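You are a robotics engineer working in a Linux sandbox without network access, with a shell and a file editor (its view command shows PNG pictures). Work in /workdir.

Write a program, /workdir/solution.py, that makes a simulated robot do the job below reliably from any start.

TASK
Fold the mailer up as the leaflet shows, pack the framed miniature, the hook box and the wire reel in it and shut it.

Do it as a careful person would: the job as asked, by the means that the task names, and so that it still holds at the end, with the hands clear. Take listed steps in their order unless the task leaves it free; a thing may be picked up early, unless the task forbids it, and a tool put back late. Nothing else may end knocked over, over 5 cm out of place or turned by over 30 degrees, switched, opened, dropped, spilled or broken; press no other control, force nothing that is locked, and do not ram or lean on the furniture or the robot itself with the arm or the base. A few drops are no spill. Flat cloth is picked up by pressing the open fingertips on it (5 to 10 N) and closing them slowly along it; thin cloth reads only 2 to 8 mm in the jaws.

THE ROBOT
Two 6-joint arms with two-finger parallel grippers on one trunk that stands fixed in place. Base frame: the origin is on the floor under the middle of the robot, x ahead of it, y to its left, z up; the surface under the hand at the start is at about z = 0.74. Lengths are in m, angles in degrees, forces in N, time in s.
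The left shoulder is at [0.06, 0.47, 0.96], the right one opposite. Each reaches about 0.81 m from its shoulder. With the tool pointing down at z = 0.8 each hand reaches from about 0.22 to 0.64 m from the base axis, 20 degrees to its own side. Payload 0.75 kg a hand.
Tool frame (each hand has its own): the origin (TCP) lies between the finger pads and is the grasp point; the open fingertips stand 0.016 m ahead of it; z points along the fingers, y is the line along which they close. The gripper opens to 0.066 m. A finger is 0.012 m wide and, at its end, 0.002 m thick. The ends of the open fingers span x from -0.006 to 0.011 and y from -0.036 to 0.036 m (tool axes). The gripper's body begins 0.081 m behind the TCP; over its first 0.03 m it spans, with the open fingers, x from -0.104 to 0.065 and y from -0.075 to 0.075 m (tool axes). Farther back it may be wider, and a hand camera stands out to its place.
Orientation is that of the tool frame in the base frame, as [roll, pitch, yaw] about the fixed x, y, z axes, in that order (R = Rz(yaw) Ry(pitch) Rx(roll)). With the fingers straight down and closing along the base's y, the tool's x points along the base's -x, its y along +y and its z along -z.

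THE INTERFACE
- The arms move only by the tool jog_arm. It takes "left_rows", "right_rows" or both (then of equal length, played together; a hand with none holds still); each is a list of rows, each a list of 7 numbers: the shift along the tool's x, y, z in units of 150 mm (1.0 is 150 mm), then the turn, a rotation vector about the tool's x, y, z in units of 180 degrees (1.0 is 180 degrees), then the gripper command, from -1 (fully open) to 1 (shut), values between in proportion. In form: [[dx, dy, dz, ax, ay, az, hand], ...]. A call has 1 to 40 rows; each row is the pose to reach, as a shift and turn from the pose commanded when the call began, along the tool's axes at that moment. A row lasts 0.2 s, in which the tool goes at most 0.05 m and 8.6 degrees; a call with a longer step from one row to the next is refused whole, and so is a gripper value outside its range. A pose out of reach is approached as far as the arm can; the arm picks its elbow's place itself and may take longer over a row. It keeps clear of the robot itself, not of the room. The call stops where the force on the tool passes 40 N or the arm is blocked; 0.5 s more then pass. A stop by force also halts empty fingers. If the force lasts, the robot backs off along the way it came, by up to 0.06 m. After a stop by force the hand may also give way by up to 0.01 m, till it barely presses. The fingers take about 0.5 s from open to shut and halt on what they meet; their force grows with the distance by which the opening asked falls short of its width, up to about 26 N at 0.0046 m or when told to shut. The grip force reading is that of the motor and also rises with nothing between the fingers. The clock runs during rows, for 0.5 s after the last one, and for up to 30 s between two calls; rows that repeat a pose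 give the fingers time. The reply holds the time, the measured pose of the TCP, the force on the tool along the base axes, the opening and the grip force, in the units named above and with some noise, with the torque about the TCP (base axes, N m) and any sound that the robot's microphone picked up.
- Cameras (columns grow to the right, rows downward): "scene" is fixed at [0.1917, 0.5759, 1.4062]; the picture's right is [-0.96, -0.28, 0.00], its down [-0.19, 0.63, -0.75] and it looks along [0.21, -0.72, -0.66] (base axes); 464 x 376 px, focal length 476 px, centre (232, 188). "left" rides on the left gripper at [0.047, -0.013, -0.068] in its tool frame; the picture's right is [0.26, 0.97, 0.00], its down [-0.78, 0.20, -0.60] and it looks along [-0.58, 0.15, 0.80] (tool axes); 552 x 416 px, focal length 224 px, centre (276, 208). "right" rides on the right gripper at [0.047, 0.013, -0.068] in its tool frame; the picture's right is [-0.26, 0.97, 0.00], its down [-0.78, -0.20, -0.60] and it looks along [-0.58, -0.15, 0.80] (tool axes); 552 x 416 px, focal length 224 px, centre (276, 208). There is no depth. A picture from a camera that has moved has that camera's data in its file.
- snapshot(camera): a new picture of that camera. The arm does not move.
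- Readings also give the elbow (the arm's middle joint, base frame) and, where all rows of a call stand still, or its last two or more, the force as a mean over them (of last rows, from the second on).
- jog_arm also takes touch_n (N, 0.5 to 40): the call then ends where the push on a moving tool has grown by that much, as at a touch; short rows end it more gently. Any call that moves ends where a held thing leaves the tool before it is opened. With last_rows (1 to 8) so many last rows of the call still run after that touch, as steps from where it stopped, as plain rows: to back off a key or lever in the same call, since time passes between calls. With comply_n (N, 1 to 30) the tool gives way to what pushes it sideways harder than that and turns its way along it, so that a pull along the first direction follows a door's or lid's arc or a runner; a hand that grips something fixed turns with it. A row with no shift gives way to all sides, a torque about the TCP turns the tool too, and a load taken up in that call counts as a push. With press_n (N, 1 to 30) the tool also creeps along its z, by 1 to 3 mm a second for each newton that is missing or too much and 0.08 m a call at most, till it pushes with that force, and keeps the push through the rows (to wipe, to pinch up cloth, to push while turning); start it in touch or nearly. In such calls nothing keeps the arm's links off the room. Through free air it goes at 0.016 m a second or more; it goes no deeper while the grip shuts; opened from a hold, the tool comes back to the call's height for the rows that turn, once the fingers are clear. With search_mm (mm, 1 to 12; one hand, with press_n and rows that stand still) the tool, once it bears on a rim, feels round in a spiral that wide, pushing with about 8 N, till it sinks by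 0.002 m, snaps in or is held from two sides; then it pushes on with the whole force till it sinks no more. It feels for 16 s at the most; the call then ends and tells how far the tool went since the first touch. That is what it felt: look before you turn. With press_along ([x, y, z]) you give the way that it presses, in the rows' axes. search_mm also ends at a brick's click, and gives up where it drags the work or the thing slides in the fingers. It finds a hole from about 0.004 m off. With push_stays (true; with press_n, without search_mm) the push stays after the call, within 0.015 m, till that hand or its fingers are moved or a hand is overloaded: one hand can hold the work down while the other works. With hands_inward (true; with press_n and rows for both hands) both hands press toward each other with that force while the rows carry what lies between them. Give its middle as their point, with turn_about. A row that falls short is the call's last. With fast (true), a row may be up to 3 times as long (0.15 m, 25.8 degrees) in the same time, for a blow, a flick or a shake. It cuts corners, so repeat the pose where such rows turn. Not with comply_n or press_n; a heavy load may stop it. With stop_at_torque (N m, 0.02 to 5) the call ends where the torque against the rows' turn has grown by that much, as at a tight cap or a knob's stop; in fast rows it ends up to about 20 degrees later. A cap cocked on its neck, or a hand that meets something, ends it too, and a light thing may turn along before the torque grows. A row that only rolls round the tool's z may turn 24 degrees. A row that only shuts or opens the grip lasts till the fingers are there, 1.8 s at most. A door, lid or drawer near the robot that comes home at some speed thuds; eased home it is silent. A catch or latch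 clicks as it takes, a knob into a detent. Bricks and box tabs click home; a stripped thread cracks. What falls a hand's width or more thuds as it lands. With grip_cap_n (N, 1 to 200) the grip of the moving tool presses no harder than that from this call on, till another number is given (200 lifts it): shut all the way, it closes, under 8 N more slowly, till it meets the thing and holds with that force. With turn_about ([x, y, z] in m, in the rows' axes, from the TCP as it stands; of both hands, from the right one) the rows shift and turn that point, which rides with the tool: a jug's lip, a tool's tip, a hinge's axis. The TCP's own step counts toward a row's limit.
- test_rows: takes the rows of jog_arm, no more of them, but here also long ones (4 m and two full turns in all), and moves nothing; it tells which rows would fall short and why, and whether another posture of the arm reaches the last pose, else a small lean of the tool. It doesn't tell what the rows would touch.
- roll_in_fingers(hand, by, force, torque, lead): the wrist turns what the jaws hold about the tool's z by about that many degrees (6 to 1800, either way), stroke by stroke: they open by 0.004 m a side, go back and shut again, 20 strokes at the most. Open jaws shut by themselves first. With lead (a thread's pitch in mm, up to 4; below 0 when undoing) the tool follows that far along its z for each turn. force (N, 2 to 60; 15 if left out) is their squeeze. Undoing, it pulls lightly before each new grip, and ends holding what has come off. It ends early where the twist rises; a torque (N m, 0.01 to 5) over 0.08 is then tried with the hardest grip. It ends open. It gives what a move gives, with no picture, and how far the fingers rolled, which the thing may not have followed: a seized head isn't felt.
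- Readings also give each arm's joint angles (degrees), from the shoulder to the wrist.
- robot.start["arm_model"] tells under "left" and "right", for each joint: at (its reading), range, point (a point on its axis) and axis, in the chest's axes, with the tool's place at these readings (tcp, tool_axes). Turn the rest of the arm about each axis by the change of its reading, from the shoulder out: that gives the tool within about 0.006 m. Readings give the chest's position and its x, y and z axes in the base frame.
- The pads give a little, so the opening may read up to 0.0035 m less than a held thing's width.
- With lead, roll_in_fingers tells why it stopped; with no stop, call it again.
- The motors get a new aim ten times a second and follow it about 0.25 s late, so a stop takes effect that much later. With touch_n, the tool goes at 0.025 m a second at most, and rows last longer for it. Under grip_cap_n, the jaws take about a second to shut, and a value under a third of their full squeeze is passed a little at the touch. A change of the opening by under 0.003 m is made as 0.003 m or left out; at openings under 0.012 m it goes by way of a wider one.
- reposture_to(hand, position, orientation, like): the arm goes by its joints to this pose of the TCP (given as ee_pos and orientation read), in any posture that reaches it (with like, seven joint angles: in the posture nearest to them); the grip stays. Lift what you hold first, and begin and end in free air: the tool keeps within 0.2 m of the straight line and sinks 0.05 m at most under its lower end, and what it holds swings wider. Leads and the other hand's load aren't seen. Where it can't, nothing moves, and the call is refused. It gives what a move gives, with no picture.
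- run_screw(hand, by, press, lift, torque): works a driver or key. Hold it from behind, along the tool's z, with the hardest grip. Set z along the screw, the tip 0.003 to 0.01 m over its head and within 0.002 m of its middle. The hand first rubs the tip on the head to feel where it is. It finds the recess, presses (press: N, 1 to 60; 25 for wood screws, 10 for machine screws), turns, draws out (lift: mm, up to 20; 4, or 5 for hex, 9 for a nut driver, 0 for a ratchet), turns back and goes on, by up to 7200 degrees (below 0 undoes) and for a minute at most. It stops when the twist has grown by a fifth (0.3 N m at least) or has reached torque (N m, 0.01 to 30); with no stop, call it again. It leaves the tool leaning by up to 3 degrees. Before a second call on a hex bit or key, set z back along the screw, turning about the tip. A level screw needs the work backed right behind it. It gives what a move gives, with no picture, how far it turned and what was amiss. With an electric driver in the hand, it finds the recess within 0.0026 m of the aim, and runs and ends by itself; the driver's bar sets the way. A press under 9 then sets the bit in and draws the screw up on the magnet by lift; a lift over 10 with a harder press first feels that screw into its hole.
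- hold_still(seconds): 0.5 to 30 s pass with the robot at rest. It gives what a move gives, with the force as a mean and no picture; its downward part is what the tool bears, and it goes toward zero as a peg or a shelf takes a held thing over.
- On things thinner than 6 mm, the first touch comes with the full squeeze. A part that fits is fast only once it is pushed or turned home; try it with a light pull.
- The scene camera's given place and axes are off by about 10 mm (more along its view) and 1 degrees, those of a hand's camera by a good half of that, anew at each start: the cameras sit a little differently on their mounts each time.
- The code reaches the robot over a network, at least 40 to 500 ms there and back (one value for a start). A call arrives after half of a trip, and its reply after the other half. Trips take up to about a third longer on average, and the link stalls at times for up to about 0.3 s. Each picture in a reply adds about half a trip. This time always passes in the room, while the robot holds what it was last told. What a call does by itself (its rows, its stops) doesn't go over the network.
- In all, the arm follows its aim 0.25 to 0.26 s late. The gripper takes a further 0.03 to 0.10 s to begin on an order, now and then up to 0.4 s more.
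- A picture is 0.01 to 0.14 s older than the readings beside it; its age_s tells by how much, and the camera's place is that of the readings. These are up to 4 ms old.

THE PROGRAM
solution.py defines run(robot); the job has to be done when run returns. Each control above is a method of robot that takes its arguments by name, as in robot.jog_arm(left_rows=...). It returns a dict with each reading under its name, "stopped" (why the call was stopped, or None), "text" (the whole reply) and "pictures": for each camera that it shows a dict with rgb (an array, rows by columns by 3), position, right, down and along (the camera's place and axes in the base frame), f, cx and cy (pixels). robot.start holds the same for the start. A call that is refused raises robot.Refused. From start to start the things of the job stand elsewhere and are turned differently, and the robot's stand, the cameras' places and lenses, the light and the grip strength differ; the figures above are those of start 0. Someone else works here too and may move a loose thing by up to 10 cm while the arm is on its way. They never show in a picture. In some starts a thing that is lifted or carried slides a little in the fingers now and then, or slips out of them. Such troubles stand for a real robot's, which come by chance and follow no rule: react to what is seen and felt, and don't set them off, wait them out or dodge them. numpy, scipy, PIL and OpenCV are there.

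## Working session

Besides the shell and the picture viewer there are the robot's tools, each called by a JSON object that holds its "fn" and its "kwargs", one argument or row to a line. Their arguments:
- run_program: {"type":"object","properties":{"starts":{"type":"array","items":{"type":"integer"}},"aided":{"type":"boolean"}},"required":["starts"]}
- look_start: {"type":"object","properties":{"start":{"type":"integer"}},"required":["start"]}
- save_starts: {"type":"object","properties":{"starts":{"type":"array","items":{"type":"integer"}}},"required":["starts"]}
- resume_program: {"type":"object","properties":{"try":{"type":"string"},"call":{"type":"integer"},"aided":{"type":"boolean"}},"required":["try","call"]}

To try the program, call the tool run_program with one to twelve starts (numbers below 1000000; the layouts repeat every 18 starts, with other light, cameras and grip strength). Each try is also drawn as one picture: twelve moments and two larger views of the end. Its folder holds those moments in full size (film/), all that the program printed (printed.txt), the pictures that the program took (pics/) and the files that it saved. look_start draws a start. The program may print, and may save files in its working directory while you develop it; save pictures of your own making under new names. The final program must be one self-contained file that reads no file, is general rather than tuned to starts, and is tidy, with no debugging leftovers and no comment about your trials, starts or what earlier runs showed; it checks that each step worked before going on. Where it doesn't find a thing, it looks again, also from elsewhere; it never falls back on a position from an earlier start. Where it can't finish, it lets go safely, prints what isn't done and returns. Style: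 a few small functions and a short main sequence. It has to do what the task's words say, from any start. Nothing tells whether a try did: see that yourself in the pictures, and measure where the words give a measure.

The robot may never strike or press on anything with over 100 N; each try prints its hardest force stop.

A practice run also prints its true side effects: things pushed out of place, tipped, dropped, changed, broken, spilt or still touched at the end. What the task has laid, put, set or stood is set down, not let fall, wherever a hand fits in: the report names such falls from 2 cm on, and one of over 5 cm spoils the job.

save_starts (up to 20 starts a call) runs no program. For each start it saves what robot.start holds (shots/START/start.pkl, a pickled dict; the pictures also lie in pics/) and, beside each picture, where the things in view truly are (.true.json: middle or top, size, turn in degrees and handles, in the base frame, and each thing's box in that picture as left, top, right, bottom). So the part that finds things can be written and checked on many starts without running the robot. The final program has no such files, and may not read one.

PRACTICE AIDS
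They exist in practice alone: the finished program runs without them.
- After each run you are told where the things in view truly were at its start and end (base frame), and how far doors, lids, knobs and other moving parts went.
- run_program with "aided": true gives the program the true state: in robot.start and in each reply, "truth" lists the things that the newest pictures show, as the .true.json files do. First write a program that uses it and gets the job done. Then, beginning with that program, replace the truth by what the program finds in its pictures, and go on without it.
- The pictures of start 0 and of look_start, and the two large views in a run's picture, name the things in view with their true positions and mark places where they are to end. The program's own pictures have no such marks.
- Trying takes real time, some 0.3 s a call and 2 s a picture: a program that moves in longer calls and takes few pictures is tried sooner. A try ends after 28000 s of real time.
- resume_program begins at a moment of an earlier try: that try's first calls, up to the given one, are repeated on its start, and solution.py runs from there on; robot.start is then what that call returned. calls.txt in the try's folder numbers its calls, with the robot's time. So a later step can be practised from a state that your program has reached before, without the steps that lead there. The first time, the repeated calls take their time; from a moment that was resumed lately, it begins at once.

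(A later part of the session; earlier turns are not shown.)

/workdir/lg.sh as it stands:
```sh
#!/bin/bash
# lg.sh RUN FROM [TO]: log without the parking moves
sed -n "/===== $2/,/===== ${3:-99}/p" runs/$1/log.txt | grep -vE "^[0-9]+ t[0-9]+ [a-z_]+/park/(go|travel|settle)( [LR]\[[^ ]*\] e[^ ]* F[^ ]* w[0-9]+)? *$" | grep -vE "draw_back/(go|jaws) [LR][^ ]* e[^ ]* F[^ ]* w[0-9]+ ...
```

{"fn": "run_program", "kwargs": {
  "starts": [0,2,4,9,14,15,16,17],
  "aided": true
}}

```text
start 0: the program ran to its end; ended at 1455 s after 738 calls; force stops 0; side effects: none; picture: runs/058_start0/film.png
truly, at the start (base frame, m): mailer middle [0.347, -0.091, 0.741], turned -91.0 degrees; framed miniature middle [0.506, 0.205, 0.748], turned 32.0 degrees; mailer inside top [0.351, -0.091, 0.743], turned -91.0 degrees; hook box middle [0.554, -0.313, 0.748], turned -148.0 degrees; wire reel middle [0.465, -0.297, 0.748], turned 95.0 degrees; mailer left outer wall middle [0.35, 0.044, 0.741], turned to -0.0 degrees (shut 90.0, open 0.0); mailer left wall top middle [0.35, 0.079, 0.741], turned to 0.0 degrees (shut 90.0, open 0.0); mailer left inner wall middle [0.351, 0.113, 0.741], turned to 0.0 degrees (shut 90.0, open 0.0); mailer left back ear middle [0.433, 0.031, 0.741], turned to 0.0 degrees (shut 90.0, open 0.0); mailer right back ear middle [0.428, -0.216, 0.741], turned to 0.0 degrees (shut 90.0, open 0.0); mailer left front ear middle [0.265, 0.035, 0.741], turned to -0.0 degrees (shut 90.0, open 0.0); mailer right wall top middle [0.343, -0.261, 0.741], turned to 0.0 degrees (shut 90.0, open 0.0); mailer right inner wall middle [0.342, -0.295, 0.741], turned to 0.0 degrees (shut 90.0, open 0.0); mailer right outer wall middle [0.343,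 -0.226, 0.741], turned to -0.0 degrees (shut 90.0, open 0.0); mailer right lid wing middle [0.514, -0.21, 0.741], turned to 0.0 degrees (shut 90.0, open 0.0); mailer back wall middle [0.432, -0.093, 0.741], turned to -0.0 degrees (shut 90.0, open 0.0)
truly, at the end (base frame, m): mailer middle [0.299, 0.0, 0.741], turned -132.0 degrees; framed miniature middle [0.324, 0.024, 0.751], turned 139.0 degrees; mailer inside top [0.302, -0.003, 0.743], turned -132.0 degrees; hook box middle [0.297, -0.049, 0.751], turned -131.0 degrees; wire reel middle [0.264, -0.024, 0.751], turned 63.0 degrees; mailer left lid wing middle [0.41, 0.054, 0.857], turned to -0.0 degrees (shut 90.0, open 0.0); mailer right lid wing middle [0.255, -0.116, 0.856], turned to 5.4 degrees (shut 90.0, open 0.0); mailer left wall top middle [0.365, 0.074, 0.805], turned to 82.8 degrees (shut 90.0, open 0.0); mailer right wall top middle [0.232, -0.075, 0.805], turned to 80.2 degrees (shut 90.0, open 0.0); mailer left outer wall middle [0.367, 0.077, 0.773], turned to 89.6 degrees (shut 90.0, open 0.0); mailer left inner wall middle [0.363, 0.071, 0.774], turned to 96.5 degrees (shut 90.0, open 0.0); mailer right outer wall middle [0.23, -0.078, 0.773], turned to 89.6 degrees (shut 90.0, open 0.0); mailer right inner wall middle [0.234, -0.072, 0.775], turned to 99.1 degrees (shut 90.0, open 0.0); mailer tuck flap middle [0.31, -0.011, 0.922], turned to 52.3 degrees (shut 90.0, open 0.0); mailer lid middle [0.333, -0.032, 0.857], turned to 7.1 degrees (shut 90.0, open 0.0); mailer front wall middle [0.258, 0.036, 0.773], turned to 89.8 degrees (shut 90.0, open 0.0)
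truly, parts that move: mailer left outer wall turns from 90 (shut) to 0 (open) degrees: -0 at the start, -0 to 90.4 on the way, 89.6 at the end; mailer left wall top turns from 90 (shut) to 0 (open) degrees: 0 at the start, -0.1 to 90.2 on the way, 82.8 at the end; mailer left inner wall turns from 90 (shut) to 0 (open) degrees: 0 at the start, 0 to 109.2 on the way, 96.5 at the end; mailer left back ear turns from 90 (shut) to 0 (open) degrees: 0 at the start, 0 to 154.1 on the way, 89.5 at the end; mailer right back ear turns from 90 (shut) to 0 (open) degrees: 0 at the start, 0 to 151.5 on the way, 89.5 at the end; mailer left front ear turns from 90 (shut) to 0 (open) degrees: -0 at the start, -16.6 to 152.8 on the way, 89.5 at the end; mailer right wall top turns from 90 (shut) to 0 (open) degrees: 0 at the start, -0.1 to 86.1 on the way, 80.2 at the end; mailer right inner wall turns from 90 (shut) to 0 (open) degrees: 0 at the start, 0 to 106 on the way, 99.1 at the end
the right arm does not reach
8 TROUBLE the right arm does not reach
the right arm does not reach
the right arm does not reach
the right arm does not reach
8 TROUBLE the right wing panel is not bent far enough
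the right arm does not reach
the right arm does not reach
the right arm does not reach
8 TROUBLE the right wing panel is not bent far enough

start 2: the program ran to its end; ended at 1202 s after 539 calls; force stops 1, the hardest at 44 N; side effects: none; picture: runs/058_start2/film.png
truly, at the start (base frame, m): mailer middle [0.348, -0.009, 0.741], turned -86.0 degrees; framed miniature middle [0.528, 0.241, 0.748], turned 60.0 degrees; mailer inside top [0.352, -0.008, 0.743], turned -86.0 degrees; hook box middle [0.414, -0.351, 0.748], turned -44.0 degrees; wire reel middle [0.52, -0.318, 0.748], turned -110.0 degrees; mailer right inner wall middle [0.363, -0.212, 0.741], turned to 0.0 degrees (shut 90.0, open 0.0); mailer right wall top middle [0.36, -0.178, 0.741], turned to 0.0 degrees (shut 90.0, open 0.0); mailer right outer wall middle [0.358, -0.143, 0.741], turned to -0.0 degrees (shut 90.0, open 0.0); mailer right back ear middle [0.441, -0.126, 0.741], turned to 0.0 degrees (shut 90.0, open 0.0); mailer right front ear middle [0.273, -0.138, 0.741], turned to -0.0 degrees (shut 90.0, open 0.0); mailer left outer wall middle [0.339, 0.126, 0.741], turned to -0.0 degrees (shut 90.0, open 0.0); mailer left back ear middle [0.423, 0.121, 0.741], turned to 0.0 degrees (shut 90.0, open 0.0); mailer right lid wing middle [0.525, -0.112, 0.741], turned to 0.0 degrees (shut 90.0, open 0.0); mailer left wall top middle [0.336, 0.161, 0.741], turned to 0.0 degrees (shut 90.0, open 0.0); mailer back wall middle [0.434, -0.003, 0.741], turned to -0.0 degrees (shut 90.0, open 0.0); mailer left front ear middle [0.255, 0.109, 0.741], turned to -0.0 degrees (shut 90.0, open 0.0)
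truly, at the end (base frame, m): mailer middle [0.355, -0.011, 0.742], turned -95.0 degrees; framed miniature middle [0.528, 0.241, 0.748], turned 60.0 degrees; mailer inside top [0.359, -0.012, 0.743], turned -95.0 degrees; hook box middle [0.414, -0.351, 0.748], turned -44.0 degrees; wire reel middle [0.52, -0.318, 0.748], turned -110.0 degrees; mailer left wall top middle [0.366, 0.132, 0.793], turned to 44.1 degrees (shut 90.0, open 0.0); mailer left inner wall middle [0.364, 0.102, 0.807], turned to 66.7 degrees (shut 90.0, open 0.0); mailer right wall top middle [0.343, -0.153, 0.794], turned to 49.3 degrees (shut 90.0, open 0.0); mailer right inner wall middle [0.345, -0.125, 0.812], turned to 50.7 degrees (shut 90.0, open 0.0); mailer left front ear middle [0.33, 0.091, 0.774], turned to 89.1 degrees (shut 90.0, open 0.0); mailer left outer wall middle [0.365, 0.112, 0.766], turned to 50.2 degrees (shut 90.0, open 0.0); mailer right outer wall middle [0.344, -0.134, 0.766], turned to 51.7 degrees (shut 90.0, open 0.0); mailer right front ear middle [0.313, -0.109, 0.774], turned to 87.0 degrees (shut 90.0, open 0.0); mailer left back ear middle [0.425, 0.084, 0.779], turned to 87.4 degrees (shut 90.0, open 0.0); mailer right back ear middle [0.408, -0.115, 0.779], turned to 91.3 degrees (shut 90.0, open 0.0); mailer left lid wing middle [0.507, 0.092, 0.815], turned to -0.0 degrees (shut 90.0, open 0.0)
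truly, parts that move: mailer right inner wall turns from 90 (shut) to 0 (open) degrees: 0 at the start, 0 to 112.4 on the way, 50.7 at the end; mailer right wall top turns from 90 (shut) to 0 (open) degrees: 0 at the start, 0 to 84.3 on the way, 49.3 at the end; mailer right outer wall turns from 90 (shut) to 0 (open) degrees: -0 at the start, -0.1 to 91.8 on the way, 51.7 at the end; mailer right back ear turns from 90 (shut) to 0 (open) degrees: 0 at the start, 0 to 154.5 on the way, 91.3 at the end; mailer right front ear turns from 90 (shut) to 0 (open) degrees: -0 at the start, -18.2 to 149.9 on the way, 87 at the end; mailer left outer wall turns from 90 (shut) to 0 (open) degrees: -0 at the start, -0.1 to 92 on the way, 50.2 at the end; mailer left back ear turns from 90 (shut) to 0 (open) degrees: 0 at the start, 0 to 156.2 on the way, 87.4 at the end; mailer right lid wing turns from 90 (shut) to 0 (open) degrees: 0 at the start, 0 to 0 on the way, -0 at the end
6 TROUBLE the left side wall did not lock
6 TROUBLE the right arm was stopped: stopped in row 1 (right hand): the force on the tool passed its limit at 44 N (the readings are from after the stop); the commanded pose is now the measured one
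6 TROUBLE no card between the fingers

start 4: the program ran to its end; ended at 1130 s after 630 calls; force stops 0; side effects: none; picture: runs/058_start4/film.png
truly, at the start (base frame, m): mailer middle [0.361, -0.108, 0.741], turned -70.0 degrees; framed miniature middle [0.476, 0.288, 0.748], turned 160.0 degrees; mailer inside top [0.365, -0.106, 0.743], turned -70.0 degrees; hook box middle [0.583, -0.372, 0.748], turned 49.0 degrees; wire reel middle [0.451, -0.389, 0.748], turned 88.0 degrees; mailer right inner wall middle [0.432, -0.299, 0.741], turned to 0.0 degrees (shut 90.0, open 0.0); mailer right front ear middle [0.325, -0.253, 0.741], turned to -0.0 degrees (shut 90.0, open 0.0); mailer right wall top middle [0.42, -0.267, 0.741], turned to 0.0 degrees (shut 90.0, open 0.0); mailer right outer wall middle [0.408, -0.234, 0.741], turned to -0.0 degrees (shut 90.0, open 0.0); mailer left wall top middle [0.302, 0.052, 0.741], turned to 0.0 degrees (shut 90.0, open 0.0); mailer left outer wall middle [0.314, 0.019, 0.741], turned to -0.0 degrees (shut 90.0, open 0.0); mailer left inner wall middle [0.29, 0.084, 0.741], turned to 0.0 degrees (shut 90.0, open 0.0); mailer left front ear middle [0.239, -0.021, 0.741], turned to -0.0 degrees (shut 90.0, open 0.0); mailer right back ear middle [0.483, -0.194, 0.741], turned to 0.0 degrees (shut 90.0, open 0.0); mailer left back ear middle [0.397, 0.038, 0.741], turned to 0.0 degrees (shut 90.0, open 0.0); mailer front wall middle [0.281, -0.137, 0.741], turned to -0.0 degrees (shut 90.0, open 0.0)
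truly, at the end (base frame, m): mailer middle [0.375, -0.014, 0.741], turned -92.0 degrees; framed miniature middle [0.476, 0.288, 0.748], turned 160.0 degrees; mailer inside top [0.379, -0.014, 0.743], turned -92.0 degrees; hook box middle [0.583, -0.372, 0.748], turned 49.0 degrees; wire reel middle [0.451, -0.389, 0.748], turned 88.0 degrees; mailer left inner wall middle [0.381, 0.187, 0.756], turned to 21.0 degrees (shut 90.0, open 0.0); mailer right front ear middle [0.292, -0.135, 0.757], turned to 0.0 degrees (shut 90.0, open 0.0); mailer left front ear middle [0.299, 0.112, 0.758], turned to 0.4 degrees (shut 90.0, open 0.0); mailer right inner wall middle [0.369, -0.218, 0.742], turned to 0.7 degrees (shut 90.0, open 0.0); mailer right wall top middle [0.37, -0.184, 0.742], turned to 0.6 degrees (shut 90.0, open 0.0); mailer left wall top middle [0.38, 0.156, 0.742], turned to 5.1 degrees (shut 90.0, open 0.0); mailer right outer wall middle [0.371, -0.149, 0.742], turned to 0.0 degrees (shut 90.0, open 0.0); mailer left outer wall middle [0.379, 0.121, 0.742], turned to 0.2 degrees (shut 90.0, open 0.0); mailer right back ear middle [0.432, -0.116, 0.779], turned to 89.5 degrees (shut 90.0, open 0.0); mailer left back ear middle [0.438, 0.084, 0.779], turned to 91.5 degrees (shut 90.0, open 0.0); mailer right lid wing middle [0.51, -0.133, 0.82], turned to -0.0 degrees (shut 90.0, open 0.0)
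truly, parts that move: mailer right inner wall turns from 90 (shut) to 0 (open) degrees: 0 at the start, -0.1 to 0.7 on the way, 0.7 at the end; mailer right front ear turns from 90 (shut) to 0 (open) degrees: -0 at the start, -0 to -0 on the way, 0 at the end; mailer right wall top turns from 90 (shut) to 0 (open) degrees: 0 at the start, -0.1 to 0.6 on the way, 0.6 at the end; mailer right outer wall turns from 90 (shut) to 0 (open) degrees: -0 at the start, -0 to 0.2 on the way, 0 at the end; mailer left wall top turns from 90 (shut) to 0 (open) degrees: 0 at the start, 0 to 17 on the way, 5.1 at the end; mailer left outer wall turns from 90 (shut) to 0 (open) degrees: -0 at the start, -0 to 2.8 on the way, 0.2 at the end; mailer left inner wall turns from 90 (shut) to 0 (open) degrees: 0 at the start, 0 to 43.1 on the way, 21 at the end; mailer left front ear turns from 90 (shut) to 0 (open) degrees: -0 at the start, -0 to 0.5 on the way, 0.4 at the end
0 TROUBLE the flat blank is not seen well enough
0 TROUBLE the flat blank is not seen well enough
3 TROUBLE the mailer is not in sight
3 TROUBLE the mailer is not in sight
5 TROUBLE no card between the fingers
5 TROUBLE no card between the fingers
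5 TROUBLE no card between the fingers

start 9: the program ran to its end; ended at 1285 s after 680 calls; force stops 0; side effects: none; picture: runs/058_start9/film.png
truly, at the start (base frame, m): mailer middle [0.323, -0.084, 0.741], turned -87.0 degrees; framed miniature middle [0.41, 0.23, 0.748], turned 173.0 degrees; mailer inside top [0.327, -0.084, 0.743], turned -87.0 degrees; hook box middle [0.586, -0.311, 0.748], turned 39.0 degrees; wire reel middle [0.5, -0.297, 0.748], turned -111.0 degrees; mailer left outer wall middle [0.315, 0.051, 0.741], turned to -0.0 degrees (shut 90.0, open 0.0); mailer left back ear middle [0.4, 0.045, 0.741], turned to 0.0 degrees (shut 90.0, open 0.0); mailer left wall top middle [0.313, 0.086, 0.741], turned to 0.0 degrees (shut 90.0, open 0.0); mailer left inner wall middle [0.311, 0.12, 0.741], turned to 0.0 degrees (shut 90.0, open 0.0); mailer right inner wall middle [0.336, -0.288, 0.741], turned to 0.0 degrees (shut 90.0, open 0.0); mailer left front ear middle [0.232, 0.035, 0.741], turned to -0.0 degrees (shut 90.0, open 0.0); mailer right wall top middle [0.334, -0.254, 0.741], turned to 0.0 degrees (shut 90.0, open 0.0); mailer left lid wing middle [0.486, 0.041, 0.741], turned to 0.0 degrees (shut 90.0, open 0.0); mailer back wall middle [0.409, -0.079, 0.741], turned to -0.0 degrees (shut 90.0, open 0.0); mailer right outer wall middle [0.332, -0.219, 0.741], turned to -0.0 degrees (shut 90.0, open 0.0); mailer right back ear middle [0.415, -0.203, 0.741], turned to 0.0 degrees (shut 90.0, open 0.0)
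truly, at the end (base frame, m): mailer middle [0.318, -0.032, 0.741], turned -128.0 degrees; framed miniature middle [0.346, -0.008, 0.751], turned 140.0 degrees; mailer inside top [0.321, -0.034, 0.743], turned -128.0 degrees; hook box middle [0.321, -0.081, 0.751], turned 52.0 degrees; wire reel middle [0.283, -0.054, 0.751], turned -142.0 degrees; mailer right lid wing middle [0.281, -0.15, 0.856], turned to 4.1 degrees (shut 90.0, open 0.0); mailer left lid wing middle [0.425, 0.03, 0.857], turned to -0.0 degrees (shut 90.0, open 0.0); mailer right wall top middle [0.256, -0.11, 0.805], turned to 80.6 degrees (shut 90.0, open 0.0); mailer left wall top middle [0.38, 0.047, 0.805], turned to 84.3 degrees (shut 90.0, open 0.0); mailer right outer wall middle [0.254, -0.113, 0.773], turned to 89.6 degrees (shut 90.0, open 0.0); mailer right inner wall middle [0.258, -0.107, 0.775], turned to 98.6 degrees (shut 90.0, open 0.0); mailer left outer wall middle [0.382, 0.049, 0.773], turned to 89.6 degrees (shut 90.0, open 0.0); mailer left inner wall middle [0.378, 0.044, 0.774], turned to 95.0 degrees (shut 90.0, open 0.0); mailer tuck flap middle [0.329, -0.04, 0.922], turned to 53.0 degrees (shut 90.0, open 0.0); mailer lid middle [0.354, -0.06, 0.856], turned to 7.4 degrees (shut 90.0, open 0.0); mailer front wall middle [0.275, 0.002, 0.773], turned to 89.7 degrees (shut 90.0, open 0.0)
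truly, parts that move: mailer left outer wall turns from 90 (shut) to 0 (open) degrees: -0 at the start, -0.1 to 90.4 on the way, 89.6 at the end; mailer left back ear turns from 90 (shut) to 0 (open) degrees: 0 at the start, 0 to 157.4 on the way, 89.5 at the end; mailer left wall top turns from 90 (shut) to 0 (open) degrees: 0 at the start, 0 to 92.6 on the way, 84.3 at the end; mailer left inner wall turns from 90 (shut) to 0 (open) degrees: 0 at the start, -0.1 to 109.6 on the way, 95 at the end; mailer right inner wall turns from 90 (shut) to 0 (open) degrees: 0 at the start, -0.1 to 109.8 on the way, 98.6 at the end; mailer left front ear turns from 90 (shut) to 0 (open) degrees: -0 at the start, -24.2 to 156.5 on the way, 89.5 at the end; mailer right wall top turns from 90 (shut) to 0 (open) degrees: 0 at the start, -0.1 to 85.3 on the way, 80.6 at the end; mailer left lid wing turns from 90 (shut) to 0 (open) degrees: 0 at the start, 0 to 0 on the way, -0 at the end
the right arm does not reach
8 TROUBLE the right wing panel is not bent far enough
the right arm does not reach
the right arm does not reach
the right arm does not reach
8 TROUBLE the right wing panel is not bent far enough
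the right arm does not reach
the right arm does not reach
the right arm does not reach
8 TROUBLE the right wing panel is not bent far enough

start 14: the program ran to its end; ended at 2294 s after 1140 calls; force stops 0; side effects: none; picture: runs/058_start14/film.png
truly, at the start (base frame, m): mailer middle [0.412, -0.097, 0.741], turned -129.0 degrees; framed miniature middle [0.705, 0.265, 0.748], turned 75.0 degrees; mailer inside top [0.415, -0.099, 0.743], turned -129.0 degrees; hook box middle [0.404, -0.448, 0.748], turned 110.0 degrees; wire reel middle [0.568, -0.389, 0.748], turned 67.0 degrees; mailer front wall middle [0.346, -0.043, 0.741], turned to 0.0 degrees (shut 90.0, open 0.0); mailer left front ear middle [0.424, 0.053, 0.741], turned to -0.0 degrees (shut 90.0, open 0.0); mailer left outer wall middle [0.496, 0.009, 0.741], turned to -0.0 degrees (shut 90.0, open 0.0); mailer right back ear middle [0.401, -0.246, 0.741], turned to 0.0 degrees (shut 90.0, open 0.0); mailer left wall top middle [0.518, 0.036, 0.741], turned to 0.0 degrees (shut 90.0, open 0.0); mailer right inner wall middle [0.285, -0.256, 0.741], turned to 0.0 degrees (shut 90.0, open 0.0); mailer right wall top middle [0.306, -0.229, 0.741], turned to 0.0 degrees (shut 90.0, open 0.0); mailer right front ear middle [0.269, -0.141, 0.741], turned to -0.0 degrees (shut 90.0, open 0.0); mailer right lid wing middle [0.473, -0.292, 0.741], turned to 0.0 degrees (shut 90.0, open 0.0); mailer right outer wall middle [0.328, -0.202, 0.741], turned to -0.0 degrees (shut 90.0, open 0.0); mailer left inner wall middle [0.54, 0.063, 0.741], turned to 0.0 degrees (shut 90.0, open 0.0)
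truly, at the end (base frame, m): mailer middle [0.368, -0.101, 0.741], turned -76.0 degrees; framed miniature middle [0.705, 0.265, 0.748], turned 75.0 degrees; mailer inside top [0.372, -0.1, 0.743], turned -76.0 degrees; hook box middle [0.404, -0.448, 0.748], turned 110.0 degrees; wire reel middle [0.568, -0.389, 0.748], turned 67.0 degrees; mailer left lid wing middle [0.394, 0.024, 0.857], turned to -0.0 degrees (shut 90.0, open 0.0); mailer right lid wing middle [0.45, -0.2, 0.857], turned to 0.1 degrees (shut 90.0, open 0.0); mailer left wall top middle [0.343, -0.004, 0.805], turned to 83.8 degrees (shut 90.0, open 0.0); mailer right wall top middle [0.392, -0.199, 0.805], turned to 79.9 degrees (shut 90.0, open 0.0); mailer left outer wall middle [0.343, -0.001, 0.773], turned to 89.6 degrees (shut 90.0, open 0.0); mailer right outer wall middle [0.393, -0.202, 0.773], turned to 89.6 degrees (shut 90.0, open 0.0); mailer left inner wall middle [0.344, -0.008, 0.774], turned to 95.5 degrees (shut 90.0, open 0.0); mailer left back ear middle [0.373, 0.003, 0.772], turned to 89.5 degrees (shut 90.0, open 0.0); mailer tuck flap middle [0.423, -0.088, 0.937], turned to -0.0 degrees (shut 90.0, open 0.0); mailer lid middle [0.422, -0.088, 0.857], turned to -0.2 degrees (shut 90.0, open 0.0); mailer front wall middle [0.315, -0.115, 0.773], turned to 89.3 degrees (shut 90.0, open 0.0)
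truly, parts that move: mailer front wall turns from 90 (shut) to 0 (open) degrees: 0 at the start, 0 to 144.7 on the way, 89.3 at the end; mailer left front ear turns from 90 (shut) to 0 (open) degrees: -0 at the start, -22.6 to 153.2 on the way, 89.5 at the end; mailer left outer wall turns from 90 (shut) to 0 (open) degrees: -0 at the start, -0.1 to 91.7 on the way, 89.6 at the end; mailer right back ear turns from 90 (shut) to 0 (open) degrees: 0 at the start, 0 to 160.2 on the way, 89.5 at the end; mailer left wall top turns from 90 (shut) to 0 (open) degrees: 0 at the start, -0.1 to 86.7 on the way, 83.8 at the end; mailer right inner wall turns from 90 (shut) to 0 (open) degrees: 0 at the start, 0 to 111.6 on the way, 99.3 at the end; mailer right wall top turns from 90 (shut) to 0 (open) degrees: 0 at the start, -0.1 to 79.9 on the way, 79.9 at the end; mailer right front ear turns from 90 (shut) to 0 (open) degrees: -0 at the start, -22.6 to 152.4 on the way, 89.5 at the end
the right arm does not reach
the right arm does not reach
6 TROUBLE the right side wall did not lock
6 TROUBLE the right side wall did not lock
7 TROUBLE the framed miniature cannot be picked up
7 TROUBLE the framed miniature cannot be picked up
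7 TROUBLE the framed miniature cannot be picked up

start 15: the program ran to its end; ended at 1702 s after 837 calls; force stops 1, the hardest at 40 N; side effects: none; picture: runs/058_start15/film.png
truly, at the start (base frame, m): mailer middle [0.335, -0.147, 0.741], turned -87.0 degrees; framed miniature middle [0.483, 0.092, 0.748], turned -121.0 degrees; mailer inside top [0.339, -0.147, 0.743], turned -87.0 degrees; hook box middle [0.387, -0.427, 0.748], turned 168.0 degrees; wire reel middle [0.491, -0.365, 0.748], turned -72.0 degrees; mailer left outer wall middle [0.329, -0.012, 0.741], turned to -0.0 degrees (shut 90.0, open 0.0); mailer left wall top middle [0.327, 0.022, 0.741], turned to 0.0 degrees (shut 90.0, open 0.0); mailer left front ear middle [0.245, -0.028, 0.741], turned to -0.0 degrees (shut 90.0, open 0.0); mailer left inner wall middle [0.325, 0.057, 0.741], turned to 0.0 degrees (shut 90.0, open 0.0); mailer right wall top middle [0.343, -0.317, 0.741], turned to 0.0 degrees (shut 90.0, open 0.0); mailer left back ear middle [0.413, -0.02, 0.741], turned to 0.0 degrees (shut 90.0, open 0.0); mailer right inner wall middle [0.345, -0.351, 0.741], turned to 0.0 degrees (shut 90.0, open 0.0); mailer right outer wall middle [0.341, -0.282, 0.741], turned to -0.0 degrees (shut 90.0, open 0.0); mailer right front ear middle [0.257, -0.275, 0.741], turned to -0.0 degrees (shut 90.0, open 0.0); mailer front wall middle [0.25, -0.151, 0.741], turned to 0.0 degrees (shut 90.0, open 0.0); mailer right back ear middle [0.425, -0.267, 0.741], turned to 0.0 degrees (shut 90.0, open 0.0)
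truly, at the end (base frame, m): mailer middle [0.467, -0.016, 0.741], turned -73.0 degrees; framed miniature middle [0.452, 0.018, 0.751], turned 17.0 degrees; mailer inside top [0.471, -0.015, 0.743], turned -73.0 degrees; hook box middle [0.504, -0.047, 0.751], turned -74.0 degrees; wire reel middle [0.452, -0.066, 0.751], turned -42.0 degrees; mailer right lid wing middle [0.523, -0.119, 0.848], turned to -1.5 degrees (shut 90.0, open 0.0); mailer left lid wing middle [0.465, 0.101, 0.854], turned to -28.8 degrees (shut 90.0, open 0.0); mailer left wall top middle [0.437, 0.079, 0.805], turned to 83.3 degrees (shut 90.0, open 0.0); mailer right wall top middle [0.496, -0.112, 0.805], turned to 87.5 degrees (shut 90.0, open 0.0); mailer left outer wall middle [0.436, 0.083, 0.773], turned to 89.6 degrees (shut 90.0, open 0.0); mailer right outer wall middle [0.497, -0.115, 0.773], turned to 89.6 degrees (shut 90.0, open 0.0); mailer left inner wall middle [0.439, 0.076, 0.774], turned to 96.0 degrees (shut 90.0, open 0.0); mailer right inner wall middle [0.495, -0.108, 0.774], turned to 91.8 degrees (shut 90.0, open 0.0); mailer tuck flap middle [0.434, -0.026, 0.884], turned to 68.8 degrees (shut 90.0, open 0.0); mailer lid middle [0.489, -0.009, 0.848], turned to 34.1 degrees (shut 90.0, open 0.0); mailer front wall middle [0.415, -0.032, 0.773], turned to 89.8 degrees (shut 90.0, open 0.0)
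truly, parts that move: mailer left outer wall turns from 90 (shut) to 0 (open) degrees: -0 at the start, -0 to 90.4 on the way, 89.6 at the end; mailer left wall top turns from 90 (shut) to 0 (open) degrees: 0 at the start, -0.7 to 89.6 on the way, 83.3 at the end; mailer left front ear turns from 90 (shut) to 0 (open) degrees: -0 at the start, -12.7 to 146.4 on the way, 89.5 at the end; mailer left inner wall turns from 90 (shut) to 0 (open) degrees: 0 at the start, -0.6 to 108.4 on the way, 96 at the end; mailer right wall top turns from 90 (shut) to 0 (open) degrees: 0 at the start, -0.5 to 88.9 on the way, 87.5 at the end; mailer left back ear turns from 90 (shut) to 0 (open) degrees: 0 at the start, 0 to 156.5 on the way, 89.5 at the end; mailer right inner wall turns from 90 (shut) to 0 (open) degrees: 0 at the start, -0.4 to 104.2 on the way, 91.8 at the end; mailer right outer wall turns from 90 (shut) to 0 (open) degrees: -0 at the start, -0.1 to 90.4 on the way, 89.6 at the end
the left arm was stopped: stopped in row 4 (right hand): the force on the tool passed its limit at 40 N (the readings are from after the stop); the commanded pose is now the measured one
4 TROUBLE the left inner wall panel is not bent far enough
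the right arm does not reach
the right arm does not reach
the right arm does not reach
9 TROUBLE the lid panel is not bent far enough
the right arm does not reach
the right arm does not reach
the right arm does not reach
9 TROUBLE the lid panel is not bent far enough
the right arm does not reach
9 TROUBLE the lid panel is not bent far enough

start 16: the program ran to its end; ended at 1529 s after 793 calls; force stops 0; side effects: none; picture: runs/058_start16/film.png
truly, at the start (base frame, m): mailer middle [0.339, -0.097, 0.741], turned -80.0 degrees; framed miniature middle [0.595, 0.259, 0.748], turned -6.0 degrees; mailer inside top [0.343, -0.096, 0.743], turned -80.0 degrees; hook box middle [0.519, -0.293, 0.748], turned 111.0 degrees; wire reel middle [0.62, -0.37, 0.748], turned -152.0 degrees; mailer right inner wall middle [0.375, -0.298, 0.741], turned to 0.0 degrees (shut 90.0, open 0.0); mailer right wall top middle [0.369, -0.264, 0.741], turned to 0.0 degrees (shut 90.0, open 0.0); mailer right back ear middle [0.444, -0.204, 0.741], turned to 0.0 degrees (shut 90.0, open 0.0); mailer right outer wall middle [0.363, -0.23, 0.741], turned to -0.0 degrees (shut 90.0, open 0.0); mailer right lid wing middle [0.526, -0.181, 0.741], turned to 0.0 degrees (shut 90.0, open 0.0); mailer left outer wall middle [0.315, 0.036, 0.741], turned to -0.0 degrees (shut 90.0, open 0.0); mailer left wall top middle [0.309, 0.07, 0.741], turned to 0.0 degrees (shut 90.0, open 0.0); mailer left back ear middle [0.4, 0.04, 0.741], turned to 0.0 degrees (shut 90.0, open 0.0); mailer left inner wall middle [0.303, 0.104, 0.741], turned to 0.0 degrees (shut 90.0, open 0.0); mailer right front ear middle [0.278, -0.234, 0.741], turned to -0.0 degrees (shut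 90.0, open 0.0); mailer left front ear middle [0.235, 0.01, 0.741], turned to -0.0 degrees (shut 90.0, open 0.0)
truly, at the end (base frame, m): mailer middle [0.371, -0.1, 0.741], turned -91.0 degrees; framed miniature middle [0.418, 0.235, 0.748], turned 73.0 degrees; mailer inside top [0.375, -0.1, 0.743], turned -91.0 degrees; hook box middle [0.519, -0.293, 0.748], turned 111.0 degrees; wire reel middle [0.62, -0.37, 0.748], turned -152.0 degrees; mailer right lid wing middle [0.424, -0.217, 0.857], turned to 0.0 degrees (shut 90.0, open 0.0); mailer left lid wing middle [0.429, 0.014, 0.857], turned to -0.0 degrees (shut 90.0, open 0.0); mailer left wall top middle [0.373, 0.0, 0.805], turned to 80.4 degrees (shut 90.0, open 0.0); mailer right wall top middle [0.369, -0.201, 0.805], turned to 82.3 degrees (shut 90.0, open 0.0); mailer left outer wall middle [0.373, 0.003, 0.773], turned to 89.6 degrees (shut 90.0, open 0.0); mailer right outer wall middle [0.369, -0.204, 0.773], turned to 89.6 degrees (shut 90.0, open 0.0); mailer left inner wall middle [0.373, -0.004, 0.775], turned to 98.8 degrees (shut 90.0, open 0.0); mailer right inner wall middle [0.369, -0.197, 0.774], turned to 97.0 degrees (shut 90.0, open 0.0); mailer left back ear middle [0.403, -0.001, 0.772], turned to 89.5 degrees (shut 90.0, open 0.0); mailer tuck flap middle [0.428, -0.101, 0.937], turned to -0.0 degrees (shut 90.0, open 0.0); mailer lid middle [0.426, -0.101, 0.857], turned to -0.1 degrees (shut 90.0, open 0.0)
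truly, parts that move: mailer right inner wall turns from 90 (shut) to 0 (open) degrees: 0 at the start, -0.1 to 108.4 on the way, 97 at the end; mailer right wall top turns from 90 (shut) to 0 (open) degrees: 0 at the start, 0 to 99.1 on the way, 82.3 at the end; mailer right back ear turns from 90 (shut) to 0 (open) degrees: 0 at the start, 0 to 156.5 on the way, 89.5 at the end; mailer right outer wall turns from 90 (shut) to 0 (open) degrees: -0 at the start, -0 to 90.4 on the way, 89.6 at the end; mailer right lid wing turns from 90 (shut) to 0 (open) degrees: 0 at the start, 0 to 0 on the way, 0 at the end; mailer left outer wall turns from 90 (shut) to 0 (open) degrees: -0 at the start, -0.1 to 90.5 on the way, 89.6 at the end; mailer left wall top turns from 90 (shut) to 0 (open) degrees: 0 at the start, 0 to 85.3 on the way, 80.4 at the end; mailer left back ear turns from 90 (shut) to 0 (open) degrees: 0 at the start, 0 to 153 on the way, 89.5 at the end
7 TROUBLE the framed miniature cannot be picked up
7 TROUBLE the framed miniature cannot be picked up
7 TROUBLE the framed miniature cannot be picked up

start 17: the program ran to its end; ended at 1149 s after 632 calls; force stops 0; side effects: none; picture: runs/058_start17/film.png
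truly, at the start (base frame, m): mailer middle [0.344, -0.122, 0.741], turned -89.0 degrees; framed miniature middle [0.445, 0.293, 0.748], turned 122.0 degrees; mailer inside top [0.348, -0.122, 0.743], turned -89.0 degrees; hook box middle [0.68, -0.395, 0.748], turned -20.0 degrees; wire reel middle [0.645, -0.297, 0.748], turned -63.0 degrees; mailer right inner wall middle [0.346, -0.326, 0.741], turned to 0.0 degrees (shut 90.0, open 0.0); mailer right wall top middle [0.346, -0.292, 0.741], turned to 0.0 degrees (shut 90.0, open 0.0); mailer left wall top middle [0.343, 0.048, 0.741], turned to 0.0 degrees (shut 90.0, open 0.0); mailer right outer wall middle [0.345, -0.257, 0.741], turned to -0.0 degrees (shut 90.0, open 0.0); mailer left outer wall middle [0.343, 0.013, 0.741], turned to -0.0 degrees (shut 90.0, open 0.0); mailer left inner wall middle [0.342, 0.082, 0.741], turned to 0.0 degrees (shut 90.0, open 0.0); mailer right back ear middle [0.429, -0.245, 0.741], turned to 0.0 degrees (shut 90.0, open 0.0); mailer left back ear middle [0.427, 0.002, 0.741], turned to 0.0 degrees (shut 90.0, open 0.0); mailer left front ear middle [0.259, 0.001, 0.741], turned to -0.0 degrees (shut 90.0, open 0.0); mailer right lid wing middle [0.515, -0.236, 0.741], turned to 0.0 degrees (shut 90.0, open 0.0); mailer left lid wing middle [0.513, -0.005, 0.741], turned to 0.0 degrees (shut 90.0, open 0.0)
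truly, at the end (base frame, m): mailer middle [0.367, -0.101, 0.741], turned -89.0 degrees; framed miniature middle [0.445, 0.293, 0.748], turned 122.0 degrees; mailer inside top [0.371, -0.101, 0.743], turned -89.0 degrees; hook box middle [0.68, -0.395, 0.748], turned -20.0 degrees; wire reel middle [0.645, -0.297, 0.748], turned -63.0 degrees; mailer left lid wing middle [0.421, 0.015, 0.857], turned to -0.0 degrees (shut 90.0, open 0.0); mailer right lid wing middle [0.425, -0.215, 0.857], turned to -0.0 degrees (shut 90.0, open 0.0); mailer left wall top middle [0.366, 0.0, 0.805], turned to 80.6 degrees (shut 90.0, open 0.0); mailer right wall top middle [0.368, -0.201, 0.805], turned to 80.5 degrees (shut 90.0, open 0.0); mailer left front ear middle [0.335, -0.001, 0.772], turned to 89.5 degrees (shut 90.0, open 0.0); mailer left outer wall middle [0.366, 0.003, 0.773], turned to 89.6 degrees (shut 90.0, open 0.0); mailer left inner wall middle [0.366, -0.004, 0.775], turned to 98.7 degrees (shut 90.0, open 0.0); mailer right outer wall middle [0.368, -0.204, 0.773], turned to 89.6 degrees (shut 90.0, open 0.0); mailer right inner wall middle [0.368, -0.197, 0.775], turned to 98.8 degrees (shut 90.0, open 0.0); mailer left back ear middle [0.396, 0.0, 0.772], turned to 89.5 degrees (shut 90.0, open 0.0); mailer tuck flap middle [0.425, -0.1, 0.937], turned to -0.0 degrees (shut 90.0, open 0.0)
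truly, parts that move: mailer right inner wall turns from 90 (shut) to 0 (open) degrees: 0 at the start, -0.1 to 109.5 on the way, 98.8 at the end; mailer right wall top turns from 90 (shut) to 0 (open) degrees: 0 at the start, -0.1 to 91.5 on the way, 80.5 at the end; mailer left wall top turns from 90 (shut) to 0 (open) degrees: 0 at the start, -0.1 to 90.5 on the way, 80.6 at the end; mailer right outer wall turns from 90 (shut) to 0 (open) degrees: -0 at the start, -0.1 to 90.5 on the way, 89.6 at the end; mailer left outer wall turns from 90 (shut) to 0 (open) degrees: -0 at the start, -0 to 92.8 on the way, 89.6 at the end; mailer left inner wall turns from 90 (shut) to 0 (open) degrees: 0 at the start, 0 to 110.8 on the way, 98.7 at the end; mailer right back ear turns from 90 (shut) to 0 (open) degrees: 0 at the start, 0 to 153.3 on the way, 89.5 at the end; mailer left back ear turns from 90 (shut) to 0 (open) degrees: 0 at the start, 0 to 158.1 on the way, 89.5 at the end
7 TROUBLE the framed miniature is not in sight
7 TROUBLE the framed miniature is not in sight
7 TROUBLE the framed miniature is not in sight
```

```bash
cd /workdir; for n in 0 2 4 9 14 15 16 17; do echo "=== $n"; grep -E '^# ' runs/058_start$n/log.txt | grep -E 'state|WRONG|PRINT|FAILED' | sed -E 's/^# state.*spot/spot/' | tr '\n' ';' | cut -c1-1100; echo; done
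```

```text
=== 0
spot [343.2 -89.9  -1.4] cpu 9;spot [343.2 -89.9  -1.4] cpu 0;spot [345.4 -88.9  -2.2] cpu 1;spot [366.3 -18.6  -0.9] cpu 1;spot [364.8 -17.4  -0.8] cpu 1;spot [368.1 -18.4  -1.2] cpu 1;spot [369.1 -18.7  -1.1] cpu 2;spot [369.1 -18.6  -1.2] cpu 3;# PRINT the right arm does not reach;# PRINT 8 TROUBLE the right arm does not reach;# PRINT the right arm does not reach;# PRINT the right arm does not reach;# PRINT the right arm does not reach;# PRINT 8 TROUBLE the right wing panel is not bent far enough;# PRINT the right arm does not reach;# PRINT the right arm does not reach;# PRINT the right arm does not reach;# PRINT 8 TROUBLE the right wing panel is not bent far enough;

=== 2
spot [343.4  -5.4   4.4] cpu 7;spot [343.4  -5.4   4.4] cpu 0;spot [343.9  -1.2   5.8] cpu 1;spot [370.2 -16.3  -1.3] cpu 1;spot [371.4 -15.8  -1.1] cpu 1;spot [372.5 -17.2  -1.4] cpu 1;# look err [-1.7  5.2 -0.5] WRONG;# look err [ 0.4 -3.8  0.1] Li 99/113 Lt 80/67 WRONG;# look err [  8.5 -19.5   0.4] Rt 80/42 Lt 80/44 Ri 99/64 Li 99/67 Lo 91/51 Ro 89/52 Rbe 90/80 WRONG;# look err [ 3.2 16.8  1.1] Lt 76/44 Li 115/67 Rt 80/45 Ri 99/59 Lo 67/51 Ro 89/48 Rbe 90/78 WRONG;# PRINT 6 TROUBLE the left side wall did not lock;# look err [ -0.6 -27.4   1.2] Ri 99/59 Rt 80/45 Lt 77/44 Li 115/67 Ro 89/48 Lo 68/51 Rbe 90/78 WRONG;# PRINT 6 TROUBLE the right arm was stopped: stopped in row 1 (right hand): the force on the tool passed its limit at 44 N (the readings are from after the stop); the commanded pose is now the measured one;# look err [ -0.1 -13.5   0.4] Li 115/67 Lt 77/44 Rt 80/41 Ri 99/67 Lo 67/51 Ro 89/52 WRONG;# PRINT 6 TROUBLE no card between the fingers;

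=== 4
# PRINT 0 TROUBLE the flat blank is not seen well enough;# PRINT 0 TROUBLE the flat blank is not seen well enough;spot [ 355.9 -112.6   19.7] cpu 12;spot [ 355.9 -112.6   19.7] cpu 0;spot [ 356.4 -112.3   20.2] cpu 2;# PRINT 3 TROUBLE the mailer is not in sight;# look err [-1.6  3.3 -0.4] front 75/32 WRONG;# look err [-1.8  3.2 -0.4] front 76/32 WRONG;# PRINT 3 TROUBLE the mailer is not in sight;# look err [-5.7  0.   1.3] WRONG;spot [367.9 -18.3  -1.9] cpu 4;spot [368.8 -18.5  -2.5] cpu 1;# look err [-11.4   1.3   3.4] Ri 13/1 Rt -11/1 WRONG;# PRINT 5 TROUBLE no card between the fingers;# look err [-18.7   1.3   5.4] Ri 13/1 Rt -11/1 WRONG;# PRINT 5 TROUBLE no card between the fingers;# PRINT 5 TROUBLE no card between the fingers;

=== 9
spot [319.6 -88.3   2.8] cpu 7;spot [319.6 -88.3   2.8] cpu 0;spot [319.4 -88.7   3.1] cpu 1;spot [370.7 -50.6   0.8] cpu 1;spot [371.  -52.5   1.2] cpu 1;spot [374.7 -57.5  -0.5] cpu 1;# look err [-3.7 -0.7  0.9] front 95/88 WRONG;spot [383.  -54.5  -1.9] cpu 3;spot [383.4 -54.8  -2. ] cpu 2;# PRINT the right arm does not reach;# PRINT 8 TROUBLE the right wing panel is not bent far enough;# PRINT the right arm does not reach;# PRINT the right arm does not reach;# PRINT the right arm does not reach;# PRINT 8 TROUBLE the right wing panel is not bent far enough;# PRINT the right arm does not reach;# PRINT the right arm does not reach;# PRINT the right arm does not reach;# PRINT 8 TROUBLE the right wing panel is not bent far enough;

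=== 14
spot [ 411.7 -101.5  -39.6] cpu 7;spot [380. -15.   0.] cpu 0;# PRINT the right arm does not reach;# PRINT the right arm does not reach;spot [384.  -27.8 -33.5] cpu 3;spot [400.3 -95.5  12.8] cpu 2;spot [401.9 -97.1  13. ] cpu 1;spot [401.7 -95.1  13.3] cpu 1;# look err [-3.7 -0.9 -0.8] front 95/84 Li 38/43 WRONG;# PRINT 6 TROUBLE the right side wall did not lock;# look err [-4.1  5.9  1.1] Ri 38/67 WRONG;# PRINT 6 TROUBLE the right side wall did not lock;# look err [-0.8  4.1 -0.6] Rt 51/45 Ri 38/67 WRONG;spot [ 367.3 -106.9   12.9] cpu 6;# PRINT 7 TROUBLE the framed miniature cannot be picked up;# PRINT 7 TROUBLE the framed miniature cannot be picked up;# PRINT 7 TROUBLE the framed miniature cannot be picked up;

=== 15
spot [ 329.2 -146.9    3. ] cpu 8;spot [ 329.2 -146.9    3. ] cpu 0;# PRINT the left arm was stopped: stopped in row 4 (right hand): the force on the tool passed its limit at 40 N (the readings are from after the stop); the commanded pose is now the measured one;spot [ 331.1 -146.2    2.7] cpu 1;spot [365.1 -51.7  -2.8] cpu 2;# PRINT 4 TROUBLE the left inner wall panel is not bent far enough;spot [368.3 -51.7  -3. ] cpu 3;spot [370.1 -51.8  -2.6] cpu 1;# look err [ 0.1 -2.7  1.6] front 94/88 WRONG;spot [372.8 -49.   -2.4] cpu 4;spot [373.8 -49.6  -2.2] cpu 1;# look err [ 9.9 -2.8  2.4] Rw 94/6 lid 11/6 WRONG;# look err [11.5 -3.5  1. ] Rw 94/6 WRONG;spot [323.6 -44.2  -2.5] cpu 2;# PRINT the right arm does not reach;# look err [ 3.1 -0.6  0.1] Lw 94/-28 lid 42/35 tuck 71/64 Rw 94/-1 WRONG;# PRINT the right arm does not reach;# PRINT the right arm does not reach;# PRINT 9 TROUBLE the lid panel is not bent far enough;# PRINT the right arm does not reach;# look err [ 3.2 -0.   0.7] Lw 94/-28 lid 47/35 back 82/90 tuck 79/69 Rw 94/-1 WRONG;# PRINT the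 right arm does not reach;# PRINT the 

=== 16
spot [ 341.3 -101.     9.5] cpu 7;spot [ 341.3 -101.     9.5] cpu 0;spot [ 341.1 -101.9    8.9] cpu 1;spot [ 367.8 -102.2   -1.3] cpu 1;spot [ 369.2 -104.4   -1. ] cpu 1;spot [ 370.  -104.2   -1. ] cpu 1;spot [ 373.1 -105.1   -1.6] cpu 3;# PRINT 7 TROUBLE the framed miniature cannot be picked up;# PRINT 7 TROUBLE the framed miniature cannot be picked up;# PRINT 7 TROUBLE the framed miniature cannot be picked up;

=== 17
spot [ 348.9 -123.1    0.4] cpu 7;spot [ 348.9 -123.1    0.4] cpu 0;spot [ 348.6 -121.9    0.5] cpu 1;spot [ 369.8 -100.3   -1.1] cpu 1;spot [370.9 -98.9  -0.8] cpu 1;spot [ 369.9 -100.6   -0.6] cpu 1;# look err [-11.4   7.5  -4.9] Li 36/17 WRONG;# look err [-3.7  0.5  0.6] front 95/83 Li 38/14 WRONG;# look err [-9.9 -0.9  3. ] front 95/87 WRONG;spot [ 371.7 -103.     0.4] cpu 3;# PRINT 7 TROUBLE the framed miniature is not in sight;# PRINT 7 TROUBLE the framed miniature is not in sight;# PRINT 7 TROUBLE the framed miniature is not in sight;
```

```bash
cd /workdir && ./lg.sh 058_start0 7 8 | head -90
```

```text
# ===== 7 pack the things
441 look/snap 
# look err [ 0.3 -0.8  0.3] 
443 hover/go L[130,234,86] e[-1,2,-2] F[-7,3,0] w66 
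445 hover/snap 
449 search_thing/snap 
452 withdraw/go L[10,345,130] e[0,0,0] F[-4,1,1] w66 
456 look/snap 
# look err [-0.1 -0.5  0.3] 
458 hover/go L[135,228,85] e[-1,1,-3] F[-8,3,0] w66 
460 hover/snap 
464 search_thing/snap 
467 withdraw/go L[10,344,128] e[0,-1,-2] F[-5,-1,1] w66 
471 look/snap 
# look err [-0.2 -0.6  0.3] 
473 hover/go L[135,227,86] e[0,1,-2] F[-8,4,0] w66 
475 hover/snap 
479 search_thing/snap 
482 withdraw/go L[11,344,130] e[1,-1,0] F[-3,0,1] w66 
486 look/snap 
# look err [ 0.2 -0.8  0.3] 
488 hover/go L[135,228,86] e[-1,1,-2] F[-7,3,0] w66 
490 hover/snap 
494 search_thing/snap 
497 withdraw/go L[10,346,130] e[0,1,0] F[-3,-1,1] w66 
501 look/snap 
# look err [ 0.2 -0.6  0.3] 
503 hover/go L[134,229,85] e[-2,2,-3] F[-6,3,0] w66 
505 hover/snap 
506 carry/go L[128,230,26] e[-1,2,-4] F[1,-1,2] w66 
507 carry/go L[126,230,5] e[-3,1,-3] F[-2,1,1] w66 
508 carry/jaws L[125,231,3] e[-4,2,-5] F[-5,2,3] w61 
509 carry/jaws L[125,230,3] e[-4,2,-5] F[-1,2,4] w57 F[131,228,33,8,0]
510 carry/go L[128,230,40] e[-2,2,-4] F[1,0,-4] w57 F[133,228,33,45,0]
511 carry/go L[41,321,42] e[54,86,-2] F[4,-2,-2] w57 F[44,319,-136,46,1]
512 carry/go L[-14,237,43] e[-1,2,-1] F[-2,4,1] w57 F[-10,236,180,47,1]
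513 carry/go L[-13,35,88] e[0,1,-4] F[-3,7,0] w57 F[-10,33,181,92,1]
514 carry/go L[-3,38,21] e[-2,4,-5] F[-1,2,2] w57 F[0,37,181,25,2]
515 carry/go L[2,36,8] e[-1,2,-3] F[-3,5,2] w57 F[5,35,181,12,1]
516 carry/jaws L[3,34,8] e[0,0,-3] F[-2,2,2] w64 
517 carry/go L[-15,35,88] e[-2,1,-4] F[3,-6,-2] w64 
518 carry/go L[-14,202,89] e[-1,2,-3] F[3,-4,-2] w64 
519 withdraw/go L[10,344,129] e[0,-1,-1] F[3,-2,-2] w64 
523 look/snap 
# look err [ 0.5 -0.3  0.2] 
525 hover/go R[186,-291,94] e[-1,0,-3] F[-7,-1,0] w66 
527 hover/snap 
528 drag_thing/go R[186,-289,27] e[-2,0,-2] F[0,-1,1] w16 H[199,-344,-159,8,0]
529 drag_thing/go R[181,-291,7] e[-8,-2,-10] F[0,-1,2] w16 
530 drag_thing/go R[115,-311,86] e[-2,1,-1] F[0,0,-3] w66 W[97,-266,99,8,0]
531 withdraw/go R[9,-345,128] e[-1,0,-2] F[4,1,0] w66 
535 look/snap 
# look err [ 0.6 -0.5  0.2] 
537 hover/go R[116,-312,86] e[-1,0,-2] F[-4,-3,1] w66 
539 hover/snap 
540 withdraw/go R[10,-346,130] e[0,-1,0] F[4,3,-1] w66 
544 look/snap 
# look err [ 0.8 -0.4  0.2] 
546 hover/go R[193,-343,85] e[-2,-1,-3] F[-6,-2,1] w66 
548 hover/snap 
549 carry/go R[192,-344,26] e[-2,-3,-4] F[0,-1,1] w66 
550 carry/go R[193,-344,5] e[-2,-3,-3] F[-4,-3,2] w66 
551 carry/jaws R[194,-344,6] e[-1,-3,-2] F[-4,-4,2] w58 
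552 carry/jaws R[195,-344,6] e[0,-2,-2] F[-3,-3,2] w54 
553 carry/go R[192,-343,41] e[-2,-2,-3] F[0,0,-4] w54 H[195,-344,-159,44,1]
554 carry/go R[13,-238,42] e[-2,-3,-2] F[-2,-2,0] w54 H[17,-237,-90,46,1]
555 carry/go R[14,-35,89] e[-1,0,-3] F[-2,-6,0] w54 H[16,-35,-90,93,1]
556 carry/go R[27,-37,23] e[0,-2,-3] F[-1,-1,1] w54 H[29,-38,-90,27,0]
557 carry/go R[29,-38,7] e[-2,-3,-4] F[-3,-6,2] w54 H[31,-39,-90,12,0]
558 carry/jaws R[30,-37,8] e[-1,-2,-3] F[-2,-6,3] w61 
559 carry/go R[15,-35,89] e[0,0,-3] F[3,5,-2] w61 
560 carry/go R[14,-200,91] e[-1,0,-1] F[2,5,-1] w61 
561 withdraw/go R[9,-346,129] e[-1,-1,-1] F[3,2,-2] w61 
565 look/snap 
# look err [ 0.4 -0.5  0.2] 
567 hover/go R[96,-278,88] e[-2,-2,0] F[-4,-2,0] w66 
569 hover/snap 
570 carry/go R[88,-265,29] e[-3,-2,-1] F[-1,0,2] w66 
571 carry/go R[89,-264,5] e[-2,-2,-3] F[1,0,2] w66 
572 carry/jaws R[88,-264,4] e[-3,-1,-4] F[0,0,1] w47 
573 carry/jaws R[88,-264,3] e[-3,-2,-5] F[2,1,2] w42 
574 carry/go R[89,-263,42] e[-2,0,-2] F[0,0,-3] w42 W[98,-263,99,47,0]
575 carry/go R[-34,-237,43] e[-1,-2,-1] F[4,2,-2] w42 W[-24,-237,104,48,0]
576 carry/go R[-34,-39,90] e[-1,-1,-2] F[-4,-6,0] w42 W[-25,-40,104,95,0]
577 carry/go R[-22,-40,23] e[-1,-2,-3] F[0,1,1] w42 W[-13,-41,104,28,0]
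578 carry/go R[-18,-40,8] e[-1,-2,-3] F[-4,-4,1] w42 W[-9,-41,104,13,0]
579 carry/jaws R[-17,-39,8] e[0,-1,-3] F[-2,-3,1] w50 W[-9,-41,104,11,0]
580 carry/go R[-34,-39,89] e[-1,-1,-3] F[3,6,-1] w50 
581 carry/go R[-34,-200,91] e[-1,0,0] F[2,3,-2] w50 
582 withdraw/go R[5,-347,127] e[-5,-2,-3] F[2,1,-2] w50 
```

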